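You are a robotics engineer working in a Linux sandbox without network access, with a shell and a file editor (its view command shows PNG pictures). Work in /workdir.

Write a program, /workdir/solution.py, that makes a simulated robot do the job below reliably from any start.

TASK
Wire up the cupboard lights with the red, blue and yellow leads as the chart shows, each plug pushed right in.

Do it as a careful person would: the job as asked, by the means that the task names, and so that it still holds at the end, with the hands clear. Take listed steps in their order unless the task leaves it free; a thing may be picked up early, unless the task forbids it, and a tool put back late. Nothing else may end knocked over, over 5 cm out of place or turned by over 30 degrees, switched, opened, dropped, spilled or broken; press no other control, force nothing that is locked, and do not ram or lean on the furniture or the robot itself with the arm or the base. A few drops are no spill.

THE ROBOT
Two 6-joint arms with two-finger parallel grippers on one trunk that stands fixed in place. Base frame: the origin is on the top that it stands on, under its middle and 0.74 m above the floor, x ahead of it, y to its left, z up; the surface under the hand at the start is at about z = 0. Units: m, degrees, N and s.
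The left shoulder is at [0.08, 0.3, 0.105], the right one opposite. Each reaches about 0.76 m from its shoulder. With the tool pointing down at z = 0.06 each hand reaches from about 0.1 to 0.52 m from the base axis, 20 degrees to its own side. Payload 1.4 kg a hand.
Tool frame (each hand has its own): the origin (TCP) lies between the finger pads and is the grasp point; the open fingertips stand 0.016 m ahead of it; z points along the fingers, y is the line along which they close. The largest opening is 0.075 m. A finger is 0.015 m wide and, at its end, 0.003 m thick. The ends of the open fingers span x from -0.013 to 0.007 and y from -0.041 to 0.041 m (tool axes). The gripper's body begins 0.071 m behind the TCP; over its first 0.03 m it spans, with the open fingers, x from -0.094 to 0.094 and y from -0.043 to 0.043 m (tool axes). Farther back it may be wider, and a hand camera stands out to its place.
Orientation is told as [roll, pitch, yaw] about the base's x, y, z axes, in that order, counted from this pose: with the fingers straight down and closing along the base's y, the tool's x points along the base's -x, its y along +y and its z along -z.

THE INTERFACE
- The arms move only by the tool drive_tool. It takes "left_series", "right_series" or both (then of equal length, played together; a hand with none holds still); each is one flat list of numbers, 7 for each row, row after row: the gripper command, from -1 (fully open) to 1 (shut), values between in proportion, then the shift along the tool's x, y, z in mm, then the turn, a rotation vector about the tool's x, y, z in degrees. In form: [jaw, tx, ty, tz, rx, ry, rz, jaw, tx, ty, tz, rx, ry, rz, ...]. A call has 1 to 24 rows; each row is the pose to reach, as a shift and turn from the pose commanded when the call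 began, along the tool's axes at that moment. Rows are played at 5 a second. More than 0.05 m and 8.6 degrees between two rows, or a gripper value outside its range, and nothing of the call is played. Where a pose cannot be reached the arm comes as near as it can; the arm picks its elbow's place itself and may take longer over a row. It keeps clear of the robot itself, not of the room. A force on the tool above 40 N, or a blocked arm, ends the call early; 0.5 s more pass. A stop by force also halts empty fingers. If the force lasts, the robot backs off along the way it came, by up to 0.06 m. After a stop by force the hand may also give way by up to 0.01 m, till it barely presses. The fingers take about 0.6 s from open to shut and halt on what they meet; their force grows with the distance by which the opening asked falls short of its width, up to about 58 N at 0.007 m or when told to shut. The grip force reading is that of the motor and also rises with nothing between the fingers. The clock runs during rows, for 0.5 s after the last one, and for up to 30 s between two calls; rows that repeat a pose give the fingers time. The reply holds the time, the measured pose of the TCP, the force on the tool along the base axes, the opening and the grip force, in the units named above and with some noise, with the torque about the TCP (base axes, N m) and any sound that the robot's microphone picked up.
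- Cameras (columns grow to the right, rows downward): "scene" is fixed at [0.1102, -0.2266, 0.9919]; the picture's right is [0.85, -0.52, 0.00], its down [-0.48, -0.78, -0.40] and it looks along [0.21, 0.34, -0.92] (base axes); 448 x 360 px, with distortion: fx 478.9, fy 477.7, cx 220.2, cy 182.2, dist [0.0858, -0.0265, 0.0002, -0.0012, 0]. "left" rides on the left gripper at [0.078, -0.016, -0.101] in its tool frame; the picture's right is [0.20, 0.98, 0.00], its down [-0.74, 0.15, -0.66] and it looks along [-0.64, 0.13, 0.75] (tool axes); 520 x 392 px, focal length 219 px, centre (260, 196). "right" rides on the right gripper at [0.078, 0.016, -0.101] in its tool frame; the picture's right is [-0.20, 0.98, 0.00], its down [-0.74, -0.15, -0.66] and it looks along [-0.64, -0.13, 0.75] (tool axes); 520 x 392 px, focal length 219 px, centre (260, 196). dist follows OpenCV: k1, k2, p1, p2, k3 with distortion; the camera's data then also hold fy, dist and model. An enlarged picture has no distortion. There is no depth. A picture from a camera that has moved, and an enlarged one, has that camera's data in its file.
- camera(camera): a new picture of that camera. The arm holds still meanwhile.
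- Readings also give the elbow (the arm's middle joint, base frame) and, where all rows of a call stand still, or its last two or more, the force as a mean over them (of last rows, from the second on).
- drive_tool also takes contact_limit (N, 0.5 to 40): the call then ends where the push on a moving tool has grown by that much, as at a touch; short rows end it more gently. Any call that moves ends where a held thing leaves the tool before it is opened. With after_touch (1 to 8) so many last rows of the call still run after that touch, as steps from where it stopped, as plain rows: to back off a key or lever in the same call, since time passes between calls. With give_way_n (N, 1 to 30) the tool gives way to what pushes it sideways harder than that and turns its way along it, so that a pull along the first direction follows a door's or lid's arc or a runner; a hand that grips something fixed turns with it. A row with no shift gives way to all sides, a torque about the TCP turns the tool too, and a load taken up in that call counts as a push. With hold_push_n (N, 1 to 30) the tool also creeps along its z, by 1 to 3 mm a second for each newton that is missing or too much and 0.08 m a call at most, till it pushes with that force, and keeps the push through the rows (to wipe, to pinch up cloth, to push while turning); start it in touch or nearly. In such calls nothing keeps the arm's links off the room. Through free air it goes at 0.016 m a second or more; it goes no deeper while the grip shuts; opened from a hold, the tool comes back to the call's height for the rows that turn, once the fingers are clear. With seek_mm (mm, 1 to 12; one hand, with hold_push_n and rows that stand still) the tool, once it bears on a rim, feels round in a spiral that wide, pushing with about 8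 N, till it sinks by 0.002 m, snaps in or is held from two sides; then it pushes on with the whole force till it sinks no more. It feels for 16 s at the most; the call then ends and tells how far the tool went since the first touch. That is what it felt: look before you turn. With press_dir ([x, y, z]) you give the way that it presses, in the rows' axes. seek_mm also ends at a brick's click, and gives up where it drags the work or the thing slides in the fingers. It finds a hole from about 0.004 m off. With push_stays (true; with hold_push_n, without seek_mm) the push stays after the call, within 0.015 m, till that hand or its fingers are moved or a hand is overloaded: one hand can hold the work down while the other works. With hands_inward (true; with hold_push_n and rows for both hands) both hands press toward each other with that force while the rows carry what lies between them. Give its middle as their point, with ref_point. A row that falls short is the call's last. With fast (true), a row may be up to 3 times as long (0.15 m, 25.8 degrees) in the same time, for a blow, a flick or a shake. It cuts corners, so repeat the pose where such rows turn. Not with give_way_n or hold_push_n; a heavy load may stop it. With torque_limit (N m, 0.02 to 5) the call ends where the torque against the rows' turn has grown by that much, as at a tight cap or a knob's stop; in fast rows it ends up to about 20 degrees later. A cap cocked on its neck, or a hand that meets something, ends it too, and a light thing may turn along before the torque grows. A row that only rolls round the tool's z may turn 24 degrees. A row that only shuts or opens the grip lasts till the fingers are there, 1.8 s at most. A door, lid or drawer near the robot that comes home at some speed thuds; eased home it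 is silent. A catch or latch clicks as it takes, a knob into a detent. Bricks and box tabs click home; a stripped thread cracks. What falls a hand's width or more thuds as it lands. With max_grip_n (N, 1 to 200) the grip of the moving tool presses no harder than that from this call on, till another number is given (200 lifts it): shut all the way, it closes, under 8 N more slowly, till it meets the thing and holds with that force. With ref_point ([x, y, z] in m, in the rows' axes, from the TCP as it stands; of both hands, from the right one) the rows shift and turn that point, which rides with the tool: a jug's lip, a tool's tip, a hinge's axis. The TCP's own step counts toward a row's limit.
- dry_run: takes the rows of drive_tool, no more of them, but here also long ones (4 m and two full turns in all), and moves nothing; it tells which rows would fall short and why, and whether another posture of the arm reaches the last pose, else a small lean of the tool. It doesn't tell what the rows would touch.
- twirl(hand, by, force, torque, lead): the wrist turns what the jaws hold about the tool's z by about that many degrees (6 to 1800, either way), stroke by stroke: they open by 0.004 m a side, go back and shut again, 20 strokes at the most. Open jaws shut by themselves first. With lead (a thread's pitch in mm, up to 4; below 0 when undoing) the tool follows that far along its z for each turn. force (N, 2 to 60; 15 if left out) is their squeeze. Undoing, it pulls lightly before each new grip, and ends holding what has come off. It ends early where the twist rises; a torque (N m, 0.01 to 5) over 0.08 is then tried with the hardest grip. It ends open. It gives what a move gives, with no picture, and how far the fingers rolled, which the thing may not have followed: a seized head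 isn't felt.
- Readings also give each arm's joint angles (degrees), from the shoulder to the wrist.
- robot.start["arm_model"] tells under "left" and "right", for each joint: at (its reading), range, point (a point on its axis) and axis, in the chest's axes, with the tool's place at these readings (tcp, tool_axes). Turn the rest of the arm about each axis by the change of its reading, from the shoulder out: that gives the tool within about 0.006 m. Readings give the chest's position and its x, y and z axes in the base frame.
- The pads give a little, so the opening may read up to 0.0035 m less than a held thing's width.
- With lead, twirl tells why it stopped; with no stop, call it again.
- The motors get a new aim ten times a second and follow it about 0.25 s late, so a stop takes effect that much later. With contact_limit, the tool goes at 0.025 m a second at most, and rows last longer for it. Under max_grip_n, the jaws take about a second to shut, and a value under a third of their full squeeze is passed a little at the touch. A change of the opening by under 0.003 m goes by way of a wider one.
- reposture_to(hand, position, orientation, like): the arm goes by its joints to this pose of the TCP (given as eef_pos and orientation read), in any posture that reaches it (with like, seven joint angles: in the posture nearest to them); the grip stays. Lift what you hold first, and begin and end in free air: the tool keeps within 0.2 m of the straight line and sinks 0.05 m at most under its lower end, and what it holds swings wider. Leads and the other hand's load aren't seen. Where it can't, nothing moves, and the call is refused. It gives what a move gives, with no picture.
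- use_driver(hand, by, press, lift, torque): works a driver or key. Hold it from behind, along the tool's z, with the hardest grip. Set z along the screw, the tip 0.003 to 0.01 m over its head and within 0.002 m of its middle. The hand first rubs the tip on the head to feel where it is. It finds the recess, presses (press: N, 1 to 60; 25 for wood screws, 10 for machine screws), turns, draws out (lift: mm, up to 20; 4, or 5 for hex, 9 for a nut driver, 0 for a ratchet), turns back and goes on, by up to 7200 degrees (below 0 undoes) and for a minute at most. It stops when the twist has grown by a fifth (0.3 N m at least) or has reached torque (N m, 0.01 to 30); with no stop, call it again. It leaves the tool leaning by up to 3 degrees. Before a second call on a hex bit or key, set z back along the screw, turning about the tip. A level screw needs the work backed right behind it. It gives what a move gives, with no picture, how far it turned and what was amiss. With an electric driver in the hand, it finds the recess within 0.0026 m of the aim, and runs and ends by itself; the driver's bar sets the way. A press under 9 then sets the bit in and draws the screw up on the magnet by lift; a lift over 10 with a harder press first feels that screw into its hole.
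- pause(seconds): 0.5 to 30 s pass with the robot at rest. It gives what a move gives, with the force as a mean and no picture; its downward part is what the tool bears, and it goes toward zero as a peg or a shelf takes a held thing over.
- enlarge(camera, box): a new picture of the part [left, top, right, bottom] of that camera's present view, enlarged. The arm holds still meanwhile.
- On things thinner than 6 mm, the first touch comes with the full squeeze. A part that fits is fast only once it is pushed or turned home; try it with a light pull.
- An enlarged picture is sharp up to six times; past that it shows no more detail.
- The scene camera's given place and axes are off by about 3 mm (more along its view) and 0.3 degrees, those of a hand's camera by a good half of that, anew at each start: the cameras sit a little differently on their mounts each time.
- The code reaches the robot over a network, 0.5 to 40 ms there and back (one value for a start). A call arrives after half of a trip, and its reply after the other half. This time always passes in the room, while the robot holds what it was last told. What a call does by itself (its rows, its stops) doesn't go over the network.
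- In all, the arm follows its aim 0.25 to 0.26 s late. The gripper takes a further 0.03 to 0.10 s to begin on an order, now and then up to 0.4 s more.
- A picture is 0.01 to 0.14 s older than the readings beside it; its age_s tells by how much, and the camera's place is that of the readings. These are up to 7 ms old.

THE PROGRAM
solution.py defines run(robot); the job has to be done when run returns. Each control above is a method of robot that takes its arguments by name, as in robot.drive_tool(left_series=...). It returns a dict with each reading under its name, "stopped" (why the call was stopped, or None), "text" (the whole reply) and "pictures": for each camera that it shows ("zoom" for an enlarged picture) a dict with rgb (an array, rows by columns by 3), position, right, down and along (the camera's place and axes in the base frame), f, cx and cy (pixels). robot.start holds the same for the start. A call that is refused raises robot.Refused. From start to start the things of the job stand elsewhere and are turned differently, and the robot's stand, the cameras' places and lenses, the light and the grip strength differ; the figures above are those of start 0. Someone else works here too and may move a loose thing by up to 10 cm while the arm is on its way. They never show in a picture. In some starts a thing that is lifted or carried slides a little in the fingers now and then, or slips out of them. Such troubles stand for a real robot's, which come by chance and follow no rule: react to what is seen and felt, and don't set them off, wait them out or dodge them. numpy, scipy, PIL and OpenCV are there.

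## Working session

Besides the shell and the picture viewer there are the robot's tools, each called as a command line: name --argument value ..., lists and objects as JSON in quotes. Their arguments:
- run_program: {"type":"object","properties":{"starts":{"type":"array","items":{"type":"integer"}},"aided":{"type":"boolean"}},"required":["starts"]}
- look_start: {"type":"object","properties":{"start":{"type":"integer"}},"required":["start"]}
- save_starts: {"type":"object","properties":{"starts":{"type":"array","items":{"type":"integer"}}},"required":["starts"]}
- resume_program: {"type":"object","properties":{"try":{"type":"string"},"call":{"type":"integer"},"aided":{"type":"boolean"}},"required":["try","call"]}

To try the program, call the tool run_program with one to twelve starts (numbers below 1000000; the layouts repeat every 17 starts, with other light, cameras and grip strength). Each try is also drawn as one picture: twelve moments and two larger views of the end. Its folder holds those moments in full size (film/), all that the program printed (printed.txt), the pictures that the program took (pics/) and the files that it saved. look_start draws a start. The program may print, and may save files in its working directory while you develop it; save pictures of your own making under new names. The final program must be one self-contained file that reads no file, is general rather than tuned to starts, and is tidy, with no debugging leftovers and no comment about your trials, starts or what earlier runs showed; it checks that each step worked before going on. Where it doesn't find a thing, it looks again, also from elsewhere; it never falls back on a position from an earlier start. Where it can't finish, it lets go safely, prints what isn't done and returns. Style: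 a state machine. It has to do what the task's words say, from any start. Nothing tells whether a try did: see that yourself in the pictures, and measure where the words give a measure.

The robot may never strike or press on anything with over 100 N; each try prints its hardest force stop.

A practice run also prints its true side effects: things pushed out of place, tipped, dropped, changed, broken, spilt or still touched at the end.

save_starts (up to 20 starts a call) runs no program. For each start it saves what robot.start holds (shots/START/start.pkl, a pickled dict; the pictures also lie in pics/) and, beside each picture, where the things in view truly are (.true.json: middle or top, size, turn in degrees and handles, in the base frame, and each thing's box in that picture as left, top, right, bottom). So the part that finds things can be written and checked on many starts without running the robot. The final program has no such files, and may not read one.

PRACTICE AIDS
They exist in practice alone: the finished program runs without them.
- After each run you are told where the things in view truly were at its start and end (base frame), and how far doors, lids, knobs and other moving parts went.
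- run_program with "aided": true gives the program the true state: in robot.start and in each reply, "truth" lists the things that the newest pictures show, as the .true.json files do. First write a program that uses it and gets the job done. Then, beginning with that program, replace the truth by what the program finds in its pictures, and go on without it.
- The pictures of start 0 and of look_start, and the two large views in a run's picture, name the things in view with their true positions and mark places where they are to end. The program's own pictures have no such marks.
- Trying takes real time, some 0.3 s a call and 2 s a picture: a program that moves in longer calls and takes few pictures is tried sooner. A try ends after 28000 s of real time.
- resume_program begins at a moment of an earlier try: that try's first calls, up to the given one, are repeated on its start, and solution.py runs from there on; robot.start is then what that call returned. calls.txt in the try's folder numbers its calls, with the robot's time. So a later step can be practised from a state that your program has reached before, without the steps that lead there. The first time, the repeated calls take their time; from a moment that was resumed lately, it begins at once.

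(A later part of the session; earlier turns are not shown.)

View /workdir/runs/026_start225/film.png

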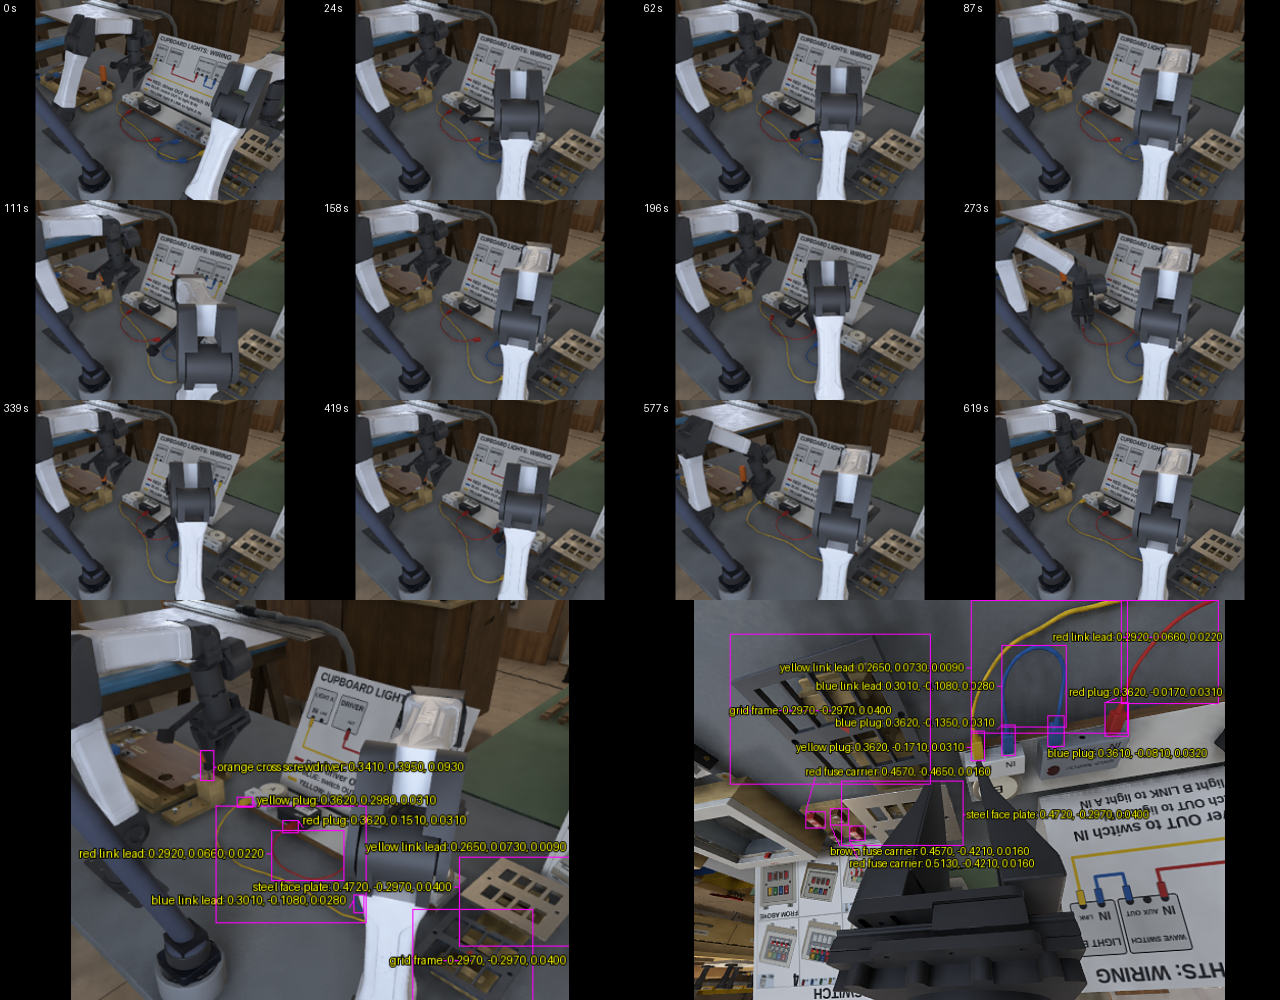

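```bash
cd /workdir && ls src && wc -l src/* && sed -n 260,700p solution.py
```

```text
a_geom.py
b_board.py
c_plug.py
d_bench.py
e_arm.py
f_plan.py
g_job.py
  125 src/a_geom.py
  219 src/b_board.py
  182 src/c_plug.py
  178 src/d_bench.py
  250 src/e_arm.py
  262 src/f_plan.py
  374 src/g_job.py
 1590 total
        words += [("IN", 8.7, (9.7, y + 18.3, 44.6)), ("LI", 7.95, (9.7, y - 9.45, 44.6)),
                  ("NK", 7.95, (9.7, y - 23.1, 44.6)), (lamp, 15.2, (56.6, y + 0.2, 40.9))]
    marks += [Mark(place, -draw_word(word, height)) for word, height, place in words]
    hole, rim = draw_disc(3.2, 6), draw_disc(3.9, 6) - draw_disc(3.2, 6)
    looks = {"light": -hole - 0.3 * rim, "switch": -hole + 0.3 * rim, "driver": rim - 0.2 * hole}
    marks += [Mark((0, y, SOCKET_HEIGHT), looks[name.split()[0]], Z) for name, y in SOCKETS.items()]
    across, up = grid(3)
    marks += [Mark((x, y, 48.4), (across * side > 0) & (up * end > 0))  # corners of the driver's label
              for side, y in ((1, 139.05), (-1, 70.75)) for end, x in ((1, 23.25), (-1, 53.6))]
    return marks


MARKS = board_marks()


def consistent_matches(view, doubt):
    """The best set of matches that a single camera pose explains, and its score."""
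    found = []
    for index, mark in enumerate(MARKS):
        if view.depth(mark.place) > 30 * MM:
            slope = view.camera_slope(mark.place)
            reach = min(3 * np.sqrt(np.linalg.eigvalsh(slope @ doubt @ slope.T)[1]) + 3, 130)
            found += [(index, slope, pixel, pixel - view.project(mark.place), score)
                      for pixel, score in mark.find(view, reach, 0.6, 3)]
    if not found:
        return [], 0
    ids, slopes, pixels, errors, scores = map(np.array, zip(*found))
    noise = np.eye(2) * (0.8 + view.f / 500) ** 2
    best, best_total = [], 0
    for k in np.argsort(-scores)[:25]:
        step, rest, chosen, total, free = np.zeros(6), doubt, [], 0, np.ones(len(ids), bool)
        while True:
            scatter = slopes @ rest @ slopes.transpose(0, 2, 1) + noise
            misses = errors - slopes @ step
            odd = np.einsum("ni,ni->n", misses, np.linalg.solve(scatter, misses[..., None])[..., 0])
            worth = 40 * (scores - 0.5) - odd / 2 - np.log(np.linalg.det(scatter) / np.linalg.det(noise)) / 2
            worth[~free | (odd > 12)] = -99
            if chosen:
                k = worth.argmax()
                if worth[k] < 0:
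                    break
            gain = rest @ slopes[k].T @ np.linalg.inv(scatter[k])
            step, rest = step + gain @ misses[k], rest - gain @ slopes[k] @ rest
            chosen.append(k)
            total += worth[k]
            free &= ids != ids[k]
        if total > best_total:
            best, best_total = chosen, total
    return [(MARKS[ids[k]], pixels[k]) for k in best], best_total


def fit_camera(view, matches, expected, doubt):
    """Moves the view's camera to explain the matches; returns their information and gradient."""
    prior = np.linalg.inv(doubt)
    for tolerance in (400, 400, 9, 9, 9, 9):
        information, gradient = np.zeros((6, 6)), np.zeros(6)
        for mark, pixel in matches:
            slope, miss = view.camera_slope(mark.place), pixel - view.project(mark.place)
            variance = 0.15 ** 2 + (view.f * 0.04 * MM / norm(mark.place - view.pose.p)) ** 2
            weight = 1 / (variance + miss @ miss / tolerance)
            information += weight * slope.T @ slope
            gradient += weight * slope.T @ miss
        step = np.linalg.solve(information + prior, gradient - prior @ expected.step_to(view.pose))
        view.pose = view.pose.stepped(step)
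    return information, gradient - information @ step


def sight_board(view, doubt, fewest=4):
    """Corrects the view's pose by the board's marks. Returns what fit_camera does, or None."""
    expected = view.pose
    matches, _ = consistent_matches(view, doubt)
    zoom = max(1, view.f / 400)
    for reach in (4, 2):
        if len(matches) < fewest:
            break
        fit_camera(view, matches, expected, doubt)
        matches = [(mark, pixel) for mark in MARKS for pixel, _ in mark.find(view, reach * zoom, 0.78)]
    if len(matches) >= fewest:
        result = fit_camera(view, matches, expected, doubt)
        view.marks = sum(norm(pixel - view.project(mark.place)) < 0.8 * zoom for mark, pixel in matches)
        if view.marks >= fewest:
            return result
    view.pose = expected
    return None



# ---------------------------------------------------------------- the plugs
# A plug's frame lies in the middle of the body's front face, with x along the pin.

PLUG_WIDTH, PLUG_LENGTH, PIN_LENGTH = np.array([13.0, 25.0, 9.0]) * MM
TIP, MIDDLE, BOOT = X * PIN_LENGTH, -X * PLUG_LENGTH / 2, -X * 36 * MM  # the lead leaves at the boot
# How far a plug may be from where it is expected: along and about its x, y and z, in mm and degrees.
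LYING = (20, 20, 0.3, 1.5, 1.5, 30)
GRIPPED = (1, 3, 0.3, 3, 0.5, 5)
CARRIED = (0.5, 0.4, 0.7, 1, 0.8, 1)
SLID = (3, 1, 3, 2, 8, 4)
SOCKETED = (6, 0.5, 0.4, 8, 2, 2)
CLEAR = 1.0  # the rating of a lying plug that is seen whole
TINTS = {  # a mix of red, green and blue that is zero for grey and wood; the leading channel; the least ratio
    "red": ((1.0, -1.6, 0.6), 0, 0.27),
    "blue": ((-0.6, -0.4, 1.0), 2, 0.24),
    "yellow": ((-0.4, 1.4, -1.0), 1, 0.38),
}


def plug_parts(size=(25.0, 12.7, 13.0), rounding=1.3, boot=(4.2, 2.45, 36.5)):
    """Points that span the body, the boot and the first bit of the lead."""
    quarter = np.linspace(0, 90, 5) * DEG
    octant = np.array([(np.cos(a) * np.cos(b), np.cos(a) * np.sin(b), np.sin(a)) for a in quarter for b in quarter])
    corner = np.array(size) / 2 + rounding * (octant - 1)
    body = np.vstack([corner * (x, y, z) for x in (-1, 1) for y in (-1, 1) for z in (-1, 1)]) - X * 12.5

    def rings(*cuts):
        return np.array([(-x, y, z) for x, radius in cuts for y, z in arc(0, 0, radius, radius, 0, 360)])

    return body * MM, rings((25, boot[0]), (boot[2], boot[1])) * MM, rings((37, 2.0), (44, 2.6)) * MM


PLUG_PARTS = plug_parts()
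BODY = np.mgrid[-22:-2:2, -4:5:2, 0:1].transpose(1, 2, 3, 0)[:, :, 0] * MM  # points inside it


def tint(view, colour):
    """How strongly each pixel has the colour, and how far that is above the least for a lead."""
    if colour not in view.tints:
        grey = np.median((view.rgb[::4, ::4] + 4) / (view.gray[::4, ::4, None] + 4), axis=(0, 1))
        rgb = cv2.GaussianBlur(view.rgb / np.clip(grey, 0.8, 1.2).astype(np.float32), (0, 0), 0.6)
        mix, channel, least = TINTS[colour]
        strength = rgb @ np.float32(mix)
        view.tints[colour] = strength, strength / (rgb[..., channel] + 12) / np.float32(least)
    return view.tints[colour]


def colour_mask(view, colour):
    return (tint(view, colour)[1] > 1).astype(np.float32)


def silhouette(view, points):
    """The corners of the points' outline in the picture: places, pixels and the sides' outward normals."""
    pixels = view.project(points)
    order = cv2.convexHull(pixels.astype(np.float32), returnPoints=False).ravel()
    order = np.r_[order, order[0]]
    sides = np.diff(pixels[order], axis=0)
    return points[order], pixels[order], sides[:, ::-1] * (1, -1) / (norm(sides)[:, None] + 1e-9)


def plug_outline(view, plug, hidden_side=0):
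    """Places on the plug's outline, with their pixels and outward normals. A finger may hide one side."""
    shapes = [silhouette(view, plug @ part) for part in PLUG_PARTS]
    scale = view.f / view.depth(plug.p)
    pieces = []
    for shape in shapes[:2]:
        corners, pixels, normals = shape
        way = np.r_[0, np.cumsum(norm(np.diff(pixels, axis=0)))]
        stops = np.linspace(0, way[-1], int(np.clip(way[-1] / scale / (0.6 * MM), 8, 200)), endpoint=False)
        places = np.array([np.interp(stops, way, c) for c in corners.T]).T
        outline = view.project(places)
        x, y, _ = (plug.inverse() @ places).T
        free = (x < -23 * MM) | (hidden_side * y < 2.8 * MM - 0.13 * x) | (hidden_side == 0)
        for other in shapes:
            if other is not shape:
                free &= (outline @ other[2].T - (other[1][:-1] * other[2]).sum(axis=1)).max(axis=1) > 0.4 * MM * scale
        pieces.append((places[free], outline[free], normals[np.searchsorted(way, stops, "right") - 1][free]))
    return map(np.concatenate, zip(*pieces))


def search_plug(view, colour, guesses, reach, hidden_side=0):
    """The guess, shifted across the line of sight by up to reach, whose outline fits the colour best."""
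    mask = colour_mask(view, colour)
    steps = np.arange(-reach, reach + 1e-9, MM)
    shifts = np.stack(np.meshgrid(steps, steps), axis=-1).reshape(-1, 2)
    best = (-1, None)
    for guess in guesses:
        _, outline, normals = plug_outline(view, guess, hidden_side)
        scale = view.f / view.depth(guess.p)
        pixels = outline[None, ::2] + scale * shifts[:, None]
        gap = normals[::2] * max(1.2 * MM * scale, 1)
        score = ((view.sample(mask, pixels - gap) - view.sample(mask, pixels + gap)) * view.shows(pixels)).mean(axis=1)
        if score.max() > best[0]:
            best = (score.max(), guess.shifted(view.pose.R[:, :2] @ shifts[score.argmax()]))
    return best


def edge_misses(view, colour, outline, normals, reach, blur):
    """How far outside each point of an outline the colour ends, in pixels, and where it does end."""
    strength, ratio = tint(view, colour)
    steps = np.arange(-reach - blur, reach + blur, blur / 6)
    pixels = outline[:, None] + steps[None, :, None] * normals[:, None]
    profile = view.sample(strength, pixels)
    drop = profile[:, :-12] - profile[:, 12:]
    edge = (view.sample(ratio, pixels)[:, :-12] > 0.85) & (drop > 0.45 * profile[:, :-12]) & (drop > 5)
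    at = (drop * edge).argmax(axis=1)
    rows = np.arange(len(at))
    window = profile[rows[:, None], at[:, None] + np.arange(13)]
    share = np.clip((window - window[:, -1:]) / np.maximum(drop[rows, at], 1)[:, None], 0, 1)
    return steps[at] + blur / 6 * (share.sum(axis=1) - 0.5), edge[rows, at] & view.shows(outline, reach)


def fit_plug(view, colour, start, expected, freedom, hidden_side=0):
    """Fits a plug's outline to the picture. Returns its pose and the share of the outline that fits."""
    plug, axes = start, np.kron(np.eye(2), expected.R)
    prior = axes / (freedom * np.repeat([MM, DEG], 3)) ** 2 @ axes.T
    for reach in np.array([2.5, 2, 1.5, 1, 0.7, 0.7, 0.7]) * MM:
        places, outline, normals = plug_outline(view, plug, hidden_side)
        scale = view.f / view.depth(plug.p)
        misses, met = edge_misses(view, colour, outline, normals, max(reach * scale, 2), max(0.4 * MM * scale, 2))
        off_centre = ((outline - view.centre) * normals).sum(axis=1)
        slopes = np.c_[view.f * normals, -off_centre] @ view.pose.R.T
        slopes /= view.depth(places)[:, None]
        slopes = np.hstack([slopes, np.cross(places - plug.p, slopes)])
        noise = max(0.25 * reach * scale, 0.5)
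        weights = met / (noise ** 2 + misses ** 2) / (1 + misses ** 2 / (2 * noise) ** 2) / 3
        information = prior + slopes.T @ (weights[:, None] * slopes)
        gradient = slopes.T @ (weights * misses) - prior @ expected.step_to(plug)
        plug = plug.stepped(np.linalg.solve(information, gradient))
    return plug, np.mean(met & (abs(misses) < max(0.45 * MM * scale, 0.9)))


def locate_plug(view, colour, expected, freedom, reach, hidden_side=0):
    """Looks for a plug within reach of where it is expected. Returns what fit_plug does."""
    _, start = search_plug(view, colour, [expected], reach, hidden_side)
    return fit_plug(view, colour, start, expected, freedom, hidden_side)


def lying(middle, heading):
    R = turn(Z * heading)
    return Pose([middle[0], middle[1], PLUG_WIDTH / 2] - R @ MIDDLE, R)


def on_bench(points):
    """Which points lie on the open bench in front of the board."""
    return (points[..., 0] > -0.32) & (points[..., 0] < -5 * MM) & (abs(points[..., 1]) < 0.32)


def rate_lying(view, colour, guess):
    """Fits a plug on the bench and rates it: the outline must fit and the lead must leave at the back."""
    plug, share = fit_plug(view, colour, guess, guess, LYING)
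    axis = np.array([np.linspace(-30, -42, 6), np.linspace(10, 20, 6)])[..., None] * X * MM
    behind, ahead = view.sample(colour_mask(view, colour), view.project(plug @ axis)).mean(axis=1)
    return share + (behind - ahead) / 2, plug


def find_plugs(view, colour):
    """The plugs of a colour that lie on the bench, as (rating, pose)."""
    mask = cv2.morphologyEx(colour_mask(view, colour), cv2.MORPH_CLOSE, np.ones((3, 3))).astype(np.uint8)
    thickness = cv2.distanceTransform(mask, cv2.DIST_L2, 5)
    rows, columns = np.nonzero((thickness > 1.9) & (thickness == cv2.dilate(thickness, np.ones((5, 5)))))
    places = view.hit(np.c_[columns, rows] + 0.5, PLUG_WIDTH / 2)
    radii = thickness[rows, columns] * view.depth(places) / view.f
    plugs, tried = [], []
    for k in np.argsort(-radii):
        place = places[k]
        likely = 5 * MM < radii[k] < 13 * MM and on_bench(place)
        if not likely or any(norm(place - other) < 16 * MM for other in tried):
            continue
        tried.append(place)
        guesses = [lying(place, heading) for heading in np.arange(0, 360, 15) * DEG]
        score, guess = search_plug(view, colour, guesses, 7 * MM)
        if score > 0.35:
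            middle = view.hit(view.project(guess @ MIDDLE), PLUG_WIDTH / 2)
            fits = [rate_lying(view, colour, lying(middle, guess.heading + flip)) for flip in (0, np.pi)]
            rating, plug = max(fits, key=lambda fit: fit[0])
            filled = view.sample(colour_mask(view, colour), view.project(plug @ BODY)).mean()
            if rating > (0.7 if filled > 0.8 else CLEAR) and on_bench(plug @ MIDDLE):
                plugs.append((rating, plug))
    return plugs


# ---------------------------------------------------------------- what lies on the bench
# Obstacles are rows of x, y, z and radius.

LEAD_RADIUS = 2.5 * MM
LEAD_LENGTHS = {"red": 340 * MM, "blue": 245 * MM, "yellow": 660 * MM}  # between the faces of the plugs
LINK = 3 * MM  # between the points of a strand
LOOP_HEIGHT = 26 * MM  # of a lead that is plugged in at both ends
CELLS = np.mgrid[-320:-5:2, -320:320:2, 0:1].transpose(1, 2, 3, 0)[:, :, 0] * MM
NEIGHBOUR_BOXES = np.array([  # room left for the racks and the tool block beyond the board's ends
    [[-170, -360, 0], [200, -287, 46]],
    [[-170, 300, 0], [60, 360, 30]],
    [[-75, 304, 0], [5, 360, 80]],
    [[-70, 309, 0], [0, 360, 190]],
]) * MM
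End = namedtuple("End", "place plug strand")  # a lead's loose end; its plug or its strand may be unseen


def balls(places, radius):
    return np.c_[places, np.broadcast_to(radius, len(places))]


def lid(low, high):
    """Points all over the top of a box."""
    xs, ys = (np.linspace(low[k], high[k], int((high[k] - low[k]) / (8 * MM)) + 2) for k in (0, 1))
    return np.array([(x, y, high[2]) for x in xs for y in ys])


FIXTURES = balls(np.vstack([lid(*box) for box in (*BOARD_BOXES, *NEIGHBOUR_BOXES)]), 0)


def plug_balls(plug):
    along, radii = np.array([(5, -5, -12.5, -20, -31, -41), (3, 7.5, 7.5, 7.5, 4.5, 3)]) * MM
    return balls(plug @ np.outer(along, X), radii)


def overlap(plug, other):
    along, across, _ = abs(other.inverse() @ plug @ MIDDLE - MIDDLE)
    return along < PLUG_LENGTH and across < PLUG_WIDTH - 2 * MM


def trace(points):
    """The middle lines of the strands that the points form; gaps where leads cross are bridged."""
    if len(points) == 0:
        return []
    tree = cKDTree(points)
    links = tree.sparse_distance_matrix(tree, 26 * MM, output_type="coo_matrix").tocsr().power(2)
    count, labels = csgraph.connected_components(links)
    strands = []
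    for members in (np.flatnonzero(labels == label) for label in range(count)):
        end = members[0]
        for _ in range(2):
            costs, before = csgraph.dijkstra(links, indices=end, return_predecessors=True)
            end = members[costs[members].argmax()]
        path = [end]
        while before[path[-1]] >= 0:
            path.append(before[path[-1]])
        line = np.array([points[near].mean(axis=0) for near in tree.query_ball_point(points[path], 7 * MM)])
        strands.append(resample(line, LINK))
    return [strand for strand in strands if len(strand) > 8]


def crossings(line, other):
    """The places where two lines cross, seen from above."""
    a, b = (points[:, 0] + 1j * points[:, 1] for points in (line, other))
    along, across, apart = np.diff(a)[:, None], np.diff(b), b[:-1] - a[:-1, None]
    area = (along.conj() * across).imag + 1e-15
    shares = np.array([(apart.conj() * across).imag, (apart.conj() * along).imag]) / area
    return line[np.nonzero(np.all((shares >= 0) & (shares < 1), axis=0))[0]]


def unbroken(view, colour, strand, place):
    """How much of a lead's colour is left where it is faintest near a place."""
    line = resample(strand, 0.5 * MM)
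    across = np.cross(np.gradient(line, axis=0), Z) / (0.5 * MM)
    points = line[:, None] + across[:, None] * np.arange(-4, 4.1, 0.5)[:, None] * MM
    strength = view.sample(tint(view, colour)[0], view.project(points)).max(axis=1)
    distance = norm(line - place)
    return strength[distance < 7 * MM].min() / max(np.median(strength[distance < 25 * MM]), 1)


class Bench:
    """The loose plugs and the course of each lead, as some views show them."""

    def __init__(self, views, seated):
        self.views, self.seated, self.plugs, self.strands = views, dict(seated), {}, {}
        self.certain = 0  # how many of the loose plugs were seen whole and clearly
        for colour in TINTS:
            taken = [socket_place(name) + MIDDLE for name, held in seated.items() if held == colour]
            cells = CELLS + Z * (LOOP_HEIGHT if len(taken) == 2 else LEAD_RADIUS)
            seen, fits = np.zeros(CELLS.shape[:2], bool), []
            for view in views:
                pixels = view.project(cells)
                near = abs(CELLS[..., 1] - view.pose.p[1]) < 0.2
                seen |= near & view.shows(pixels) & (view.sample(colour_mask(view, colour), pixels) > 0.5)
                behind_seated = [view.hit(view.project(place), PLUG_WIDTH / 2) for place in taken]
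                fits += [(rating, view.f / view.depth(plug.p), plug) for rating, plug in find_plugs(view, colour)
                         if all(norm(plug @ MIDDLE - place) > 25 * MM for place in behind_seated)]
            points = cells[seen]
            self.strands[colour] = trace(points[::len(points) // 3000 + 1])
            plugs = []
            for rating, _, plug in sorted(fits, key=lambda fit: -fit[0] - fit[1] / 1e4):
                if len(plugs) + len(taken) < 2 and not any(overlap(plug, other) for other in plugs):
                    plugs.append(plug)
                    self.certain += rating > CLEAR
            self.plugs[colour] = [self.facing_out(plug, colour) for plug in plugs]

    def ways(self, colour, plug=None):
        """A lead's strands, each from either end; with a plug, those that begin on it."""
        ways = [way for strand in self.strands[colour] for way in (strand, strand[::-1])]
        return [way for way in ways if plug is None or norm(way[0] - plug @ MIDDLE) < 25 * MM]

    def facing_out(self, plug, colour):
        """The plug, turned round if its lead seems to leave at its front."""
        ways = [way for way in self.ways(colour, plug) if len(way) > 20]
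        backward = ways and all((plug.inverse() @ way[16])[0] > 5 * MM for way in ways)
        return lying(plug @ MIDDLE, plug.heading + np.pi) if backward else plug

    def ends(self, colour):
        """The loose ends of a lead, from right to left."""
        sockets = [socket_place(name) * (0, 1, 0) for name, held in self.seated.items() if held == colour]
        ends = [End(plug @ MIDDLE, plug, max(self.ways(colour, plug), key=len, default=None))
                for plug in self.plugs[colour]]
        for way in sorted(self.ways(colour), key=lambda way: -way[0, 0] - abs(way[0, 1]) / 2):
            taken = sockets + [end.place for end in ends]
            if len(taken) < 2 and len(way) > 15 and all(norm(way[0] - place) > 30 * MM for place in taken):
                ends.append(End(way[0], None, way))
        return sorted(ends, key=lambda end: end.place[1])

    def snares(self, upper, lower):
        """Whether one lead lies over another with an end of it inside its loop: they cross an odd number of times."""
        lead = []
        for a, b in product(self.strands[upper], self.strands[lower]):
            for place in crossings(a, b):
                views = [view for view in self.views if view.shows(view.project(place), 8)] or self.views
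                view = min(views, key=lambda view: norm(view.pose.p - place))
                lead.append(unbroken(view, upper, a, place) - unbroken(view, lower, b, place))
        return len(lead) % 2 == 1 and sum(lead) > 0

    def crossed(self, colour, line):
        """How often the other leads cross a line."""
        return sum(len(crossings(line, strand)) for other in TINTS if other != colour for strand in self.strands[other])

    def hard(self):
        """What the gripper must not touch."""
        return np.vstack([FIXTURES, *(plug_balls(Pose(socket_place(name))) for name in self.seated)])

    def loose_plugs(self, but=None):
        plugs = [plug for plugs in self.plugs.values() for plug in plugs if plug is not but]
        return np.vstack([np.zeros((0, 4)), *map(plug_balls, plugs)])

    def leads(self, colour, but, within=12 * MM):
        """The points of all leads, but for those of one colour that lie along a line."""
        points, line = [np.zeros((0, 3))], cKDTree(but)
        for other, strands in self.strands.items():
            points += [strand[(other != colour) | (line.query(strand)[0] > within)] for strand in strands]
        return balls(np.vstack(points), LEAD_RADIUS)


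def follow_plug(view, colour, plug):
    """A lying plug as a nearer view shows it; None if it is no longer there."""
    guesses = [lying(plug @ MIDDLE, plug.heading + swing * DEG) for swing in (0, -8, 8)]
    _, guess = search_plug(view, colour, guesses, 10 * MM)
    middle = view.hit(view.project(guess @ MIDDLE), PLUG_WIDTH / 2)
    rating, found = rate_lying(view, colour, lying(middle, guess.heading))
    step = plug.step_to(found)
    return found if rating > 0.75 and norm(step[:3]) < 10 * MM and norm(step[3:]) < 15 * DEG else None


def follow_lead(view, colour, pinch):
    """A place on a lead, shifted across it to where a nearer view shows it; None if it is no longer there."""
    across = np.arange(-12, 12.1, 0.5) * MM
    points = np.stack(np.broadcast_arrays(np.arange(-8, 9)[:, None] * MM, across, LEAD_RADIUS), axis=-1)
```

```bash
cd /workdir && cat src/g_job.py
```

```text
# ---------------------------------------------------------------- the job

BOARD_AHEAD = Pose([-0.38, -0.06, 0])  # the search for the board begins at arm's length ahead of the base
LOOKOUTS = (  # for the left hand, mirrored for the right: x, y, z in mm, then yaw and pitch in degrees
    (-110, 160, 160, 0, -8),
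    (-190, 130, 150, -10, 0),
    (-80, 240, 160, 0, -10),
)
PARKING = (-90, 245, 160, 0, -10)
CARRYING_HEIGHT = 50 * MM
PUSHES = (2, 5, 8, 11, 14, 19, 24)  # N
SURVEYS, MISHAPS = 50, 25  # at the most


class State(Enum):
    FIND_BOARD = auto()
    SURVEY = auto()
    PLAN = auto()
    TAKE_LEAD = auto()
    LAY_LEAD = auto()
    TAKE_PLUG = auto()
    LAY_PLUG = auto()
    CARRY = auto()
    AIM = auto()
    PUSH = auto()
    LET_GO = auto()
    TAKE_IN_SOCKET = auto()
    INSPECT = auto()
    RECOVER = auto()
    FINISH = auto()
    DONE = auto()


def station(arm, x, y, z, yaw, pitch):
    return Pose(np.array([x, y * arm.outward, z]) * MM, pointing(yaw * arm.outward * DEG, pitch * DEG))


class Job:
    """The state machine: each state is a method that returns the next state."""

    def __init__(self, robot):
        self.robot = robot
        self.calibration = Calibration(BOARD_AHEAD)
        self.arms = [Arm(robot, hand, self.calibration) for hand in HANDS]
        self.sighted = set()  # the arms whose cameras have had a good view of the board
        self.seated = {}  # socket: colour
        self.tries = Counter()
        self.planner = self.errand = None

    def run(self):
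        state = State.FIND_BOARD
        while state is not State.DONE:
            self.tries[state] += 1
            try:
                state = getattr(self, state.name.lower())()
            except (Hindered, self.robot.Refused):
                state = State.RECOVER if self.tries[State.RECOVER] < MISHAPS else State.FINISH

    @property
    def colour(self):
        """The first lead that isn't plugged in at both ends."""
        return next((colour for colour, sockets in LEADS.items() if not set(sockets) <= set(self.seated)), None)

    # ---- looking

    def find_board(self):
        pictures = [arm.picture for arm in self.arms]
        for lookout in LOOKOUTS:
            for shift in product((0, 70 * MM, -70 * MM), repeat=2):
                self.calibration.reset(BOARD_AHEAD.shifted([*shift, 0]))
                if max([arm.view(picture).marks for arm, picture in zip(self.arms, pictures)]) >= 7:
                    return State.SURVEY
            self.calibration.reset(BOARD_AHEAD)
            for arm in self.arms:
                arm.travel(station(arm, *lookout))
            pictures = [self.robot.camera(camera=hand)["pictures"][hand] for hand in HANDS]
        print("The board was not found.")
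        return State.FINISH

    def survey(self):
        """Looks at the bench from one lookout after another, till all loose plugs are found."""
        if self.colour is None:
            return State.INSPECT
        if self.tries[State.SURVEY] > SURVEYS:
            return State.FINISH
        self.errand, views, stuck = None, [], self.tries["stuck"]
        for lookout in np.add(LOOKOUTS, (-10 * stuck, 5 * stuck, -8 * stuck, 0, 0)):
            for arm in self.arms:
                arm.opening = WIDEST
                with suppress(Hindered):
                    arm.travel(station(arm, *lookout))
                view = arm.look()
                if view.marks >= 6:
                    self.sighted.add(arm)
                views += [view] if arm in self.sighted else []
            self.planner = Planner(self.arms, Bench(views, self.seated), self.tries)
            if len(self.sighted) == 2 and self.planner.bench.certain + len(self.seated) == 2 * len(LEADS) and not stuck:
                break
        return State.PLAN

    def plan(self):
        self.errand = self.planner.next_errand() if len(self.sighted) == 2 else None
        if self.errand is None:
            self.tries["stuck"] += 1
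            for socket in LEADS[self.colour]:
                self.tries[socket, "grasp"] = 0
            return State.SURVEY if self.tries["stuck"] < 4 else State.FINISH
        self.tries["stuck"] = 0
        self.make_way(self.errand.arm)
        self.errand.arm.opening = self.errand.opening
        return State.TAKE_LEAD if self.errand.pinch else State.TAKE_PLUG

    def make_way(self, arm):
        """Parks the other arm, and brings this one to where it can turn freely."""
        for each, place in ((self.arms[1 - arm.side], PARKING), (arm, LOOKOUTS[0])):
            if norm(each.pose.p - station(each, *place).p) > 15 * MM:
                each.travel(station(each, *place))

    # ---- shifting an end by its lead

    def take_lead(self):
        errand, arm = self.errand, self.errand.arm
        self.tries[errand.socket, "pinch"] += 1
        pinch = errand.pinch
        arm.travel(fingers_at(pinch.p + Z * 90 * MM, pinch.heading))
        for height in (40 * MM, 12 * MM):
            arm.move(fingers_at(pinch.p + Z * height, pinch.heading))
            pinch = follow_lead(arm.look(), errand.colour, pinch)
            if pinch is None:
                return State.RECOVER
        arm.move(fingers_at(pinch.p - Z * 2 * MM, pinch.heading), stride=3 * MM)
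        arm.grip(0, LEAD_GRIP)
        return State.LAY_LEAD if arm.gap < 9 * MM else State.RECOVER

    def lay_lead(self):
        """Lifts the lead just enough to take the weight off its plug, and draws it to the spot."""
        errand, arm = self.errand, self.errand.arm
        self.count_shift()
        last = errand.laid_at(errand.spot)
        lift = Z * np.clip(0.4 * norm(errand.pinch.p - errand.plug.p), 22 * MM, 50 * MM)
        arm.move(arm.pose.shifted(lift), last.shifted(lift), last, stride=10 * MM, rest=1)
        self.open_and_rise(14 * MM)
        return State.SURVEY

    def count_shift(self):
        self.tries[self.errand.socket, "shift"] += 1
        self.tries[self.errand.socket, "grasp"] = 0

    # ---- handling a plug

    def take_plug(self):
        errand, arm = self.errand, self.errand.arm
        self.tries[errand.socket, "grasp"] += 1
        plug = errand.plug
        arm.travel(grasp(plug, errand.pitch).shifted(Z * 90 * MM))
        for height in np.array([42, 14, 0, 10, 0]) * MM:
            arm.move(grasp(plug, errand.pitch).shifted(Z * height), stride=25 * MM if height else 4 * MM)
            plug = follow_plug(arm.look(), errand.colour, plug) or (plug if height < 12 * MM else None)
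            if plug is None:
                return State.RECOVER
            miss = (grasp(plug, errand.pitch) @ FINGERTIP - arm.pose @ FINGERTIP) @ plug.R
            if np.all(abs(miss) < np.array([2.3, 3.5, 2.5]) * MM):
                break
        if not self.close_on(plug):
            return State.RECOVER
        return State.LAY_PLUG if errand.spot else State.CARRY

    def close_on(self, plug):
        """Grips a plug. Returns whether its body is squarely between the fingers."""
        errand, arm = self.errand, self.errand.arm
        errand.held = arm.pose.inverse() @ plug
        arm.grip(0)
        if abs(arm.gap - 12 * MM) < 1.8 * MM and self.measure_hold(GRIPPED)[0] > 0.35:
            return True
        errand.held = None
        return False

    def measure_hold(self, freedom):
        """Finds the plug in the fingers. Returns how well it fits and how it has stepped."""
        errand, arm = self.errand, self.errand.arm
        view = arm.zoom(arm.pose @ errand.held @ MIDDLE, 110)
        expected = arm.pose @ errand.held
        plug, share = locate_plug(view, errand.colour, expected, freedom, 6 * MM, -arm.outward)
        errand.held = arm.pose.inverse() @ plug
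        return share, expected.step_to(plug)

    def hold_is_good(self):
        """Whether the plug, wherever it may have slid in the fingers, is still held well enough to be pushed in."""
        share, step = self.measure_hold(CARRIED)
        if share < 0.6 or norm(step[:3]) > MM or norm(step[3:]) > 3 * DEG:
            share, _ = self.measure_hold(SLID)
        tool, best = self.errand.held.inverse(), grasp(Pose(np.zeros(3)))
        slide, tilt = tool @ FINGERTIP - best @ FINGERTIP, tool.step_to(best)[3:]
        return share > 0.5 and np.all(abs(slide[::2]) < 5 * MM) and norm(tilt) < 10 * DEG

    def lay_plug(self):
        errand, arm = self.errand, self.errand.arm
        last, here = errand.laid_at(errand.spot), arm.pose
        lifted = last.shifted(Z * (CARRYING_HEIGHT - PLUG_WIDTH / 2))
        arm.move(Pose([*here.p[:2], lifted.p[2]], here.R), lifted, last.shifted(Z * 14 * MM), stride=18 * MM)
        arm.look()
        arm.move(last.shifted(Z * 0.5 * MM))
        self.count_shift()
        self.open_and_rise(24 * MM)
        return State.SURVEY

    def open_and_rise(self, opening, height=90 * MM):
        arm, self.errand.held = self.errand.arm, None
        arm.grip(opening)
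        arm.travel(arm.pose.shifted(Z * 25 * MM), arm.pose.shifted(Z * (height - arm.pose.p[2] + 16 * MM)))

    def tip_at(self, depth, rise=0.0):
        """The tool's pose with the held plug in line with its socket and the pin's tip at this depth."""
        return Pose(socket_place(self.errand.socket) + X * depth + Z * rise - TIP) @ self.errand.held.inverse()

    def carry(self):
        """Brings the plug before its socket, high enough to pass over the leads that are plugged in."""
        errand, arm = self.errand, self.errand.arm
        plug, home = arm.pose @ errand.held, socket_place(errand.socket)
        height = CARRYING_HEIGHT if abs(plug.p[1] - home[1]) > 60 * MM else home[2] + 3 * MM
        drawn_back = Pose([min(plug.p[0], -40 * MM), plug.p[1], height], plug.R) @ errand.held.inverse()
        lifted, ready = arm.pose.shifted(Z * (height - plug.p[2])), self.tip_at(-32 * MM, height - home[2])
        arm.move(lifted, drawn_back, ready, self.tip_at(-22 * MM, MM), stride=14 * MM)
        self.tries[errand.socket, "aim"] = 0
        return State.AIM

    def tip_miss(self):
        """Where the held plug's tip is, from the mouth of its socket."""
        return self.errand.arm.pose @ self.errand.held @ TIP - socket_place(self.errand.socket)

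    def aim(self):
        """Leads the pin into the mouth of its socket, with a look after each step."""
        errand, arm = self.errand, self.errand.arm
        self.tries[errand.socket, "aim"] += 1
        if self.tries[errand.socket, "aim"] > 6:
            return State.RECOVER
        arm.look()
        arm.move(self.tip_at(-14 * MM))
        arm.look()
        for depth in np.array([-8, -4, -1, 1.5]) * MM:
            if depth in (-8 * MM, -1 * MM) and not self.hold_is_good():
                return State.RECOVER
            arm.nudge(errand.held @ TIP, socket_place(errand.socket) + X * depth, free=depth < 0)
            arm.look()
        return State.PUSH if norm(self.tip_miss()[1:]) < 1.2 * MM else self.back_off()

    def back_off(self):
        self.errand.arm.ease(self.errand.arm.joints)
        self.errand.arm.move(self.tip_at(-22 * MM), stride=8 * MM)
        return State.AIM

    def push(self):
        """Pushes along the pin ever harder till the plug snaps in, then once more to bring it right home."""
        errand, arm = self.errand, self.errand.arm
        errand.trim, errand.snapped = arm.aim - arm.joints, False
        for force in PUSHES:
            unhindered = self.press(force)
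            if errand.snapped or (self.tip_miss()[0] > PIN_LENGTH - MM and force >= 14):
                if unhindered:
                    self.press(force + 2)
                return State.LET_GO
            if not unhindered or norm(self.tip_miss()[1:]) > 2.5 * MM:
                break
        return State.LET_GO if self.tip_miss()[0] > PIN_LENGTH / 2 else self.back_off()

    def press(self, force):
        """One push, with the plug kept straight, and a look after it. Returns whether it ran to its end."""
        errand, arm = self.errand, self.errand.arm
        tip, axes = errand.held @ TIP, self.tip_at(0).R
        straight = arm.readings_at(Pose(arm.pose @ tip - axes @ tip, axes))
        if force > PUSHES[0]:
            errand.trim = errand.trim + 0.6 * (straight - arm.joints)
        centring = -self.tip_miss() * (0, 1, 1) * 0.3 / MM
        with suppress(Hindered):
            arm.ease(straight + errand.trim + arm.load(tip, X * force + centring), rest=3)
        errand.snapped |= "snap" in arm.reply.get("heard", "")
        arm.look()
        return not arm.reply["stopped"]

    def let_go(self):
        errand, arm = self.errand, self.errand.arm
        arm.ease(arm.joints)
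        errand.held = None
        arm.grip(24 * MM)
        arm.move(arm.pose.shifted(Z * 40 * MM - X * 8 * MM))
        return self.check_socket() or self.go_on()

    def go_on(self):
        self.open_and_rise(24 * MM, 110 * MM)
        return State.SURVEY

    def check_socket(self):
        """Looks at the plug in the errand's socket. Returns None if it is right in, else the state that mends it."""
        errand, arm = self.errand, self.errand.arm
        home = Pose(socket_place(errand.socket))
        self.seated.pop(errand.socket, None)
        mended = self.tries[errand.socket, "again"]
        proud = (0.6 if mended < 3 else 1.0) * MM  # a gap that three more pushes leave is an error of the picture
        for shift in ((0, 0, 0), (-15, 0, 15), (5, -10 * arm.outward, 15)):
            if any(shift):
                arm.move(grasp(home).shifted((Z * 40 + shift) * MM))
            arm.look()
            plug, share = locate_plug(arm.zoom(home @ MIDDLE, 110), errand.colour, home, SOCKETED, 8 * MM)
            if share > 0.55 and plug.p[0] > -proud:
                self.seated[errand.socket] = errand.colour
                return None
            if share > 0.55 and any(shift) and mended < 4:
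                errand.plug = plug
                return State.TAKE_IN_SOCKET
        if errand.snapped and 0.3 < share <= 0.55:
            self.seated[errand.socket] = errand.colour
            return None
        return self.go_on()

    def take_in_socket(self):
        """Takes hold of a plug that stands out of its socket."""
        errand, arm = self.errand, self.errand.arm
        self.tries[errand.socket, "again"] += 1
        for height in (14 * MM, 0):
            arm.move(grasp(errand.plug).shifted(Z * height - X * 2 * MM))
            arm.look()
        self.tries[errand.socket, "aim"] = 0
        return State.PUSH if self.close_on(errand.plug) else State.RECOVER

    # ---- ending

    def inspect(self):
        """Checks that no plug has been drawn out since it went in."""
        for socket in sorted(self.seated, key=SOCKETS.get):
            arm = self.planner.arms_for(socket)[0]
            if self.errand.arm is not arm:
                self.open_and_rise(24 * MM, 110 * MM)
                self.make_way(arm)
            self.errand = Errand(lead_of(socket), socket, arm, snapped=True)
            arm.opening = 24 * MM
            arm.travel(grasp(Pose(socket_place(socket))).shifted(Z * 45 * MM - X * 8 * MM))
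            if mending := self.check_socket():
                return mending
        return State.FINISH

    def recover(self):
        """After a mishap: puts down a plug that is still held, or else lets go where the hand is."""
        errand = self.errand
        if errand is None:
            return State.SURVEY if self.sighted else State.FIND_BOARD
        arm, held, errand.held = errand.arm, errand.held, None
        if held and arm.gap > 3 * MM:
            arm.ease(arm.joints)
            if arm.pose.p[2] > 30 * MM and (arm.pose @ held).p[0] > -30 * MM:
                arm.move(arm.pose.shifted(-X * 30 * MM))
            errand.spot = errand.spot or self.planner.free_spot(errand, End(errand.plug @ MIDDLE, errand.plug, None))[0]
            if errand.spot:
                return State.LAY_PLUG
        with suppress(Hindered):
            self.open_and_rise(errand.opening, max(90 * MM, arm.pose.p[2]))
        return State.SURVEY if arm.pose.p[2] > 70 * MM else State.RECOVER

    def finish(self):
        for arm in self.arms:
            try:
                arm.grip(max(arm.opening, 24 * MM))
                arm.travel(Pose([*arm.pose.p[:2], max(arm.pose.p[2], 120 * MM)], arm.pose.R), station(arm, *PARKING))
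            except (Hindered, self.robot.Refused):
                print(f"The {arm.hand} arm could not be parked.")
        missing = [f"{colour} lead in {socket}"
                   for colour, sockets in LEADS.items() for socket in sockets if socket not in self.seated]
        print("Not done: " + ", ".join(missing) if missing else "All six plugs are pushed right in.")
        return State.DONE


def run(robot):
    Job(robot).run()
```

```bash
cd /workdir && cat src/e_arm.py
```

```text
# ---------------------------------------------------------------- the arms

JOINTS = [0, 1, 3, 4, 5, 6]
LAG = np.array([0.27, 0.9, 0.8, 0.55, 0.47, 0.47]) * DEG  # how far a joint usually trails its command
BASE_DOUBT = np.array([25 * MM, 25 * MM, 1 * MM, 0.2 * DEG, 0.2 * DEG, 4 * DEG])  # of a guess at the board's pose
OFFSET_DOUBT = np.array([1.0, 1.0, 1.2, 2.0, 2.0, 2.0]) * DEG  # of the joints' readings: what stays ...
SLACK_DOUBT = np.array([0.3, 0.15, 0.2, 0.45, 0.45, 0.45]) * DEG  # ... and what changes as they move
STIFFNESS = np.array([80.0, 80.0, 80.0, 14.0, 10.0, 10.0])  # N m per radian
WIDEST = 75 * MM
FULL_GRIP, LEAD_GRIP = 200, 20  # N


class Hindered(Exception):
    """A move ended before its goal."""


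class Chain:
    """An arm's kinematics in the robot's base frame."""

    def __init__(self, model, chest):
        self.zero = np.array(model["at"])[JOINTS] * DEG
        self.limits = np.array(model["range"])[JOINTS] * DEG
        self.points = np.array(model["point"])[JOINTS] + chest
        self.axes = np.array(model["axis"])[JOINTS]
        self.axes /= norm(self.axes)[:, None]
        self.tool = Pose(np.add(model["tcp"], chest), Rotation.from_matrix(np.array(model["tool_axes"]).T).as_matrix())

    def links(self, joints):
        link = Pose(np.zeros(3))
        for point, axis, angle in zip(self.points, self.axes, joints - self.zero):
            R = turn(axis * angle)
            link = link @ Pose(point - R @ point, R)
            yield link

    def pose(self, joints):
        return list(self.links(joints))[-1] @ self.tool

    def slopes(self, joints, place):
        """How a pose at this place, which rides with the tool, steps as each joint turns."""
        links = list(self.links(joints))
        points = np.array([link @ point for link, point in zip(links, self.points)])
        axes = np.array([link.R @ axis for link, axis in zip(links, self.axes)])
        return np.vstack([np.cross(axes, place - points).T, axes.T])

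    def solve(self, goal, joints):
        for _ in range(40):
            pose = self.pose(joints)
            slopes = self.slopes(joints, pose.p)
            change = np.linalg.solve(slopes.T @ slopes + 1e-6 * np.eye(6), slopes.T @ pose.step_to(goal))
            joints = joints + change / max(1, abs(change).max() / (15 * DEG))
            if abs(change).max() < 1e-5:
                break
        return joints

    def within(self, joints, margin):
        """The nearest joint angles that keep this far from the joints' ends."""
        return np.clip(joints, self.limits[:, 0] + margin, self.limits[:, 1] - margin)


class Calibration:
    """A Kalman filter for the base's pose in the board's frame and the errors of the joint readings."""

    def __init__(self, base):
        self.reset(base)

    def reset(self, base):
        self.base = base
        self.errors = np.zeros(24)  # for each hand: six offsets, then six slacks
        self.doubt = np.diag(np.r_[BASE_DOUBT, OFFSET_DOUBT, SLACK_DOUBT, OFFSET_DOUBT, SLACK_DOUBT] ** 2)

    def joint_errors(self, side):
        return self.errors.reshape(2, 2, 6)[side].sum(axis=0)

    def loosen(self, side, travel):
        kept = 0.9 * np.exp(-abs(travel) / (3 * DEG))
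        scale, slack = np.ones(30), slice(12 + 12 * side, 18 + 12 * side)
        scale[slack] = kept
        self.errors *= scale[6:]
        self.doubt *= np.outer(scale, scale)
        self.doubt[slack, slack] += np.diag((1 - kept ** 2) * SLACK_DOUBT ** 2)

    def camera(self, arm):
        """The pose of an arm's camera, and how it steps with the filter's state."""
        joints = arm.joints + self.joint_errors(arm.side)
        camera = arm.chain.pose(joints) @ arm.mount
        pose = self.base @ camera
        slopes = np.zeros((6, 30))
        slopes[:, :6] = np.eye(6)
        slopes[:3, 3:6] = -skew(pose.p)
        by_joint = np.kron(np.eye(2), self.base.R) @ arm.chain.slopes(joints, camera.p)
        slopes[:, 6 + 12 * arm.side:18 + 12 * arm.side] = np.tile(by_joint, 2)
        return pose, slopes

    def learn(self, arm, seen, information, gradient):
        """Takes in a sighting, which put the arm's camera at the pose seen."""
        base, errors, change = self.base, self.errors, np.zeros(30)
        for _ in range(3):
            pose, slopes = self.camera(arm)
            gain = self.doubt @ slopes.T @ np.linalg.inv(np.eye(6) + information @ slopes @ self.doubt @ slopes.T)
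            change = gain @ (gradient - information @ (seen.step_to(pose) - slopes @ change))
            self.base, self.errors = Pose(change[:3], turn(change[3:6])) @ base, errors + change[6:]
        doubt = self.doubt - gain @ information @ slopes @ self.doubt
        self.doubt = (doubt + doubt.T) / 2


class Arm:
    """One arm with its gripper and camera. Its goals and poses are in the board's frame."""

    def __init__(self, robot, hand, calibration):
        self.robot, self.hand, self.side, self.calibration = robot, hand, HANDS.index(hand), calibration
        self.chain = Chain(robot.start["arm_model"][hand], robot.start["chest position"])
        self.joints = self.chain.zero
        self.read(robot.start)
        self.outward = 1 - 2 * self.side  # along y, to the arm's own side
        self.aim = self.joints  # the joint angles last commanded
        self.lags = LAG
        self.opening = WIDEST
        self.picture = robot.start["pictures"][hand]
        self.mount = self.chain.pose(self.joints).inverse() @ camera_pose(self.picture)

    def read(self, reply):
        roll, pitch, yaw = np.array(reply[self.hand + "_orientation"]) * DEG
        tool = Pose(reply[self.hand + "_eef_pos"], pointing(yaw, pitch, roll))
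        joints = self.chain.solve(tool, np.array(reply[self.hand + "_joint angles"])[JOINTS] * DEG)
        self.calibration.loosen(self.side, joints - self.joints)
        self.joints, self.reply = joints, reply
        self.gap = reply[self.hand + "_finger_gap"]
        self.force = self.calibration.base.R @ reply[self.hand + "_contact_force"]

    @property
    def pose(self):
        return self.calibration.base @ self.chain.pose(self.joints + self.calibration.joint_errors(self.side))

    def readings_at(self, goal):
        """What the joints will read with the tool at the goal."""
        errors = self.calibration.joint_errors(self.side)
        return self.chain.solve(self.calibration.base.inverse() @ goal, self.joints + errors) - errors

    def series(self, aims):
        """The rows that take the tool from its present command through these joint angles."""
        origin, rows = self.chain.pose(self.aim).inverse(), []
        for aim in aims:
            row = origin @ self.chain.pose(aim)
            rows += [1 - 2 * self.opening / WIDEST, *row.p / MM, *turn_vector(row.R) / DEG]
        return {self.hand + "_series": [float(n) for n in rows]}

    def reaches(self, *goals):
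        """Whether the tool gets to the goals in easy postures, with room to spare towards the robot's body."""
        aims = []
        for goal in goals:
            aims.append(self.readings_at(goal.shifted(-X * 8 * MM)))
            if (np.any(self.chain.within(aims[-1], 4 * DEG) != aims[-1]) or aims[-1][2] < 28 * DEG
                    or goal.p[1] * self.outward < -70 * MM):
                return False
        return "fall short" not in self.robot.dry_run(**self.series(aims))["text"]

    def drive(self, aims, **options):
        """Commands these joint angles in turn."""
        for first in range(0, len(aims), 24):
            self.read(self.robot.drive_tool(**self.series(aims[first:first + 24]), **options))
            if "out of reach" in self.reply["text"] or self.reply["stopped"]:
                self.aim = self.joints
                raise Hindered
            self.aim = aims[first:first + 24][-1]

    def lag(self, sense):
        """How far the command must lead joints that last fell (-1), rose (1) or stand still (0)."""
        return np.where(sense, sense * self.lags, self.aim - self.joints)

    def learn_lag(self, sense):
        """After a move in free air, joints that trail too far or too little tell of their friction and load."""
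        excess = abs(sense) * np.clip(self.aim - self.joints - sense * self.lags, -1.5 * DEG, 1.5 * DEG)
        self.aim = self.aim - 0.5 * excess
        self.lags = np.clip(self.lags + 0.2 * sense * excess, 0.5 * LAG, 1.8 * LAG)

    def move(self, *goals, stride=25 * MM, rest=4):
        """Goes through the goals on straight lines."""
        aims, pose, joints, sense = [], self.pose, self.joints, np.zeros(6)
        for goal in goals:
            step = pose.step_to(goal)
            count = int(max(norm(step[:3]) / stride, norm(step[3:]) / (5 * DEG))) + 1
            for share in np.arange(1, count + 1) / count:
                ahead = self.readings_at(pose.stepped(step * share))
                sense = np.where(abs(ahead - joints) < 0.06 * DEG, sense, np.sign(ahead - joints))
                joints = ahead
                aims.append(joints + self.lag(sense))
            pose, last_leg = goal, joints - self.readings_at(pose)
        self.drive(self.playable(aims + aims[-1:] * rest))
        if pose.p[2] > 25 * MM:
            self.learn_lag(sense * (sense * last_leg > 0.3 * DEG))

    def travel(self, *goals):
        """A move that ends in free air, where the command can't be far from the readings."""
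        self.move(*goals, stride=40 * MM, rest=3)
        self.aim = self.joints + np.clip(self.aim - self.joints, -2 * LAG, 2 * LAG)

    def playable(self, aims):
        """The aims, kept off the joints' ends, with more put between those that are too far apart for one row."""
        aims, rows = [self.chain.within(aim, 1.5 * DEG) for aim in aims], []
        for start, end in zip([self.aim] + aims, aims):
            step = self.chain.pose(start).step_to(self.chain.pose(end))
            count = int(max(norm(step[:3]) / (45 * MM), norm(step[3:]) / (8 * DEG))) + 1
            rows += [start + (end - start) * k / count for k in range(1, count + 1)]
        return rows

    def nudge(self, point, place, free):
        """Brings a point of the tool to a place nearby with the first three joints, sparing the slack wrist."""
        slopes = self.chain.slopes(self.joints, self.chain.pose(self.joints) @ point)[:3, :3]
        travel = np.r_[np.linalg.solve(slopes, (place - self.pose @ point) @ self.calibration.base.R), np.zeros(3)]
        sense = np.sign(travel) * (abs(travel) > 0.06 * DEG)
        needed, lag = self.lag(sense), self.aim - self.joints
        lag = np.where(sense * (needed - lag) < 0.3 * DEG, lag, needed)
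        self.drive(self.playable([self.joints + lag + travel * share for share in (0.3, 0.65, 1, 1, 1)]))
        self.learn_lag(sense * (abs(travel) > 0.15 * DEG) * free)

    def ease(self, aim, rest=2):
        """Shifts the command gently to joint angles nearby."""
        self.drive(self.playable([self.aim + (aim - self.aim) * share for share in (0.3, 0.65, 1)] + [aim] * rest))

    def load(self, point, force):
        """How far the command must lead the joints for a point of the tool to push with a force."""
        slopes = self.chain.slopes(self.joints, self.chain.pose(self.joints) @ point)[:3]
        return force @ self.calibration.base.R @ slopes / STIFFNESS

    def grip(self, opening, force=FULL_GRIP):
        self.opening = opening
        self.drive([self.aim] * 3, max_grip_n=force)

    def view(self, picture):
        """The picture as a view, its pose set right by the board's marks where they show."""
        pose, slopes = self.calibration.camera(self)
        view, doubt = View(picture, pose), slopes @ self.calibration.doubt @ slopes.T
        sighting = sight_board(view, doubt, 5 if np.trace(doubt[:3, :3]) > (6 * MM) ** 2 else 2)
        if sighting:
            self.calibration.learn(self, view.pose, *sighting)
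            view.pose = self.calibration.camera(self)[0]
        return view

    def look(self):
        return self.view(self.robot.camera(camera=self.hand)["pictures"][self.hand])

    def zoom(self, place, width):
        """An enlarged view round a place, so many pixels of the whole picture wide."""
        whole = View(self.picture, self.calibration.camera(self)[0])
        half = whole.size * width / whole.size[0] / 2
        middle = np.clip(whole.project(place), half, whole.size - half)
        box = [int(round(n)) for n in (*middle - half, *middle + half)]
        return self.view(self.robot.enlarge(camera=self.hand, box=box)["pictures"]["zoom"])
```

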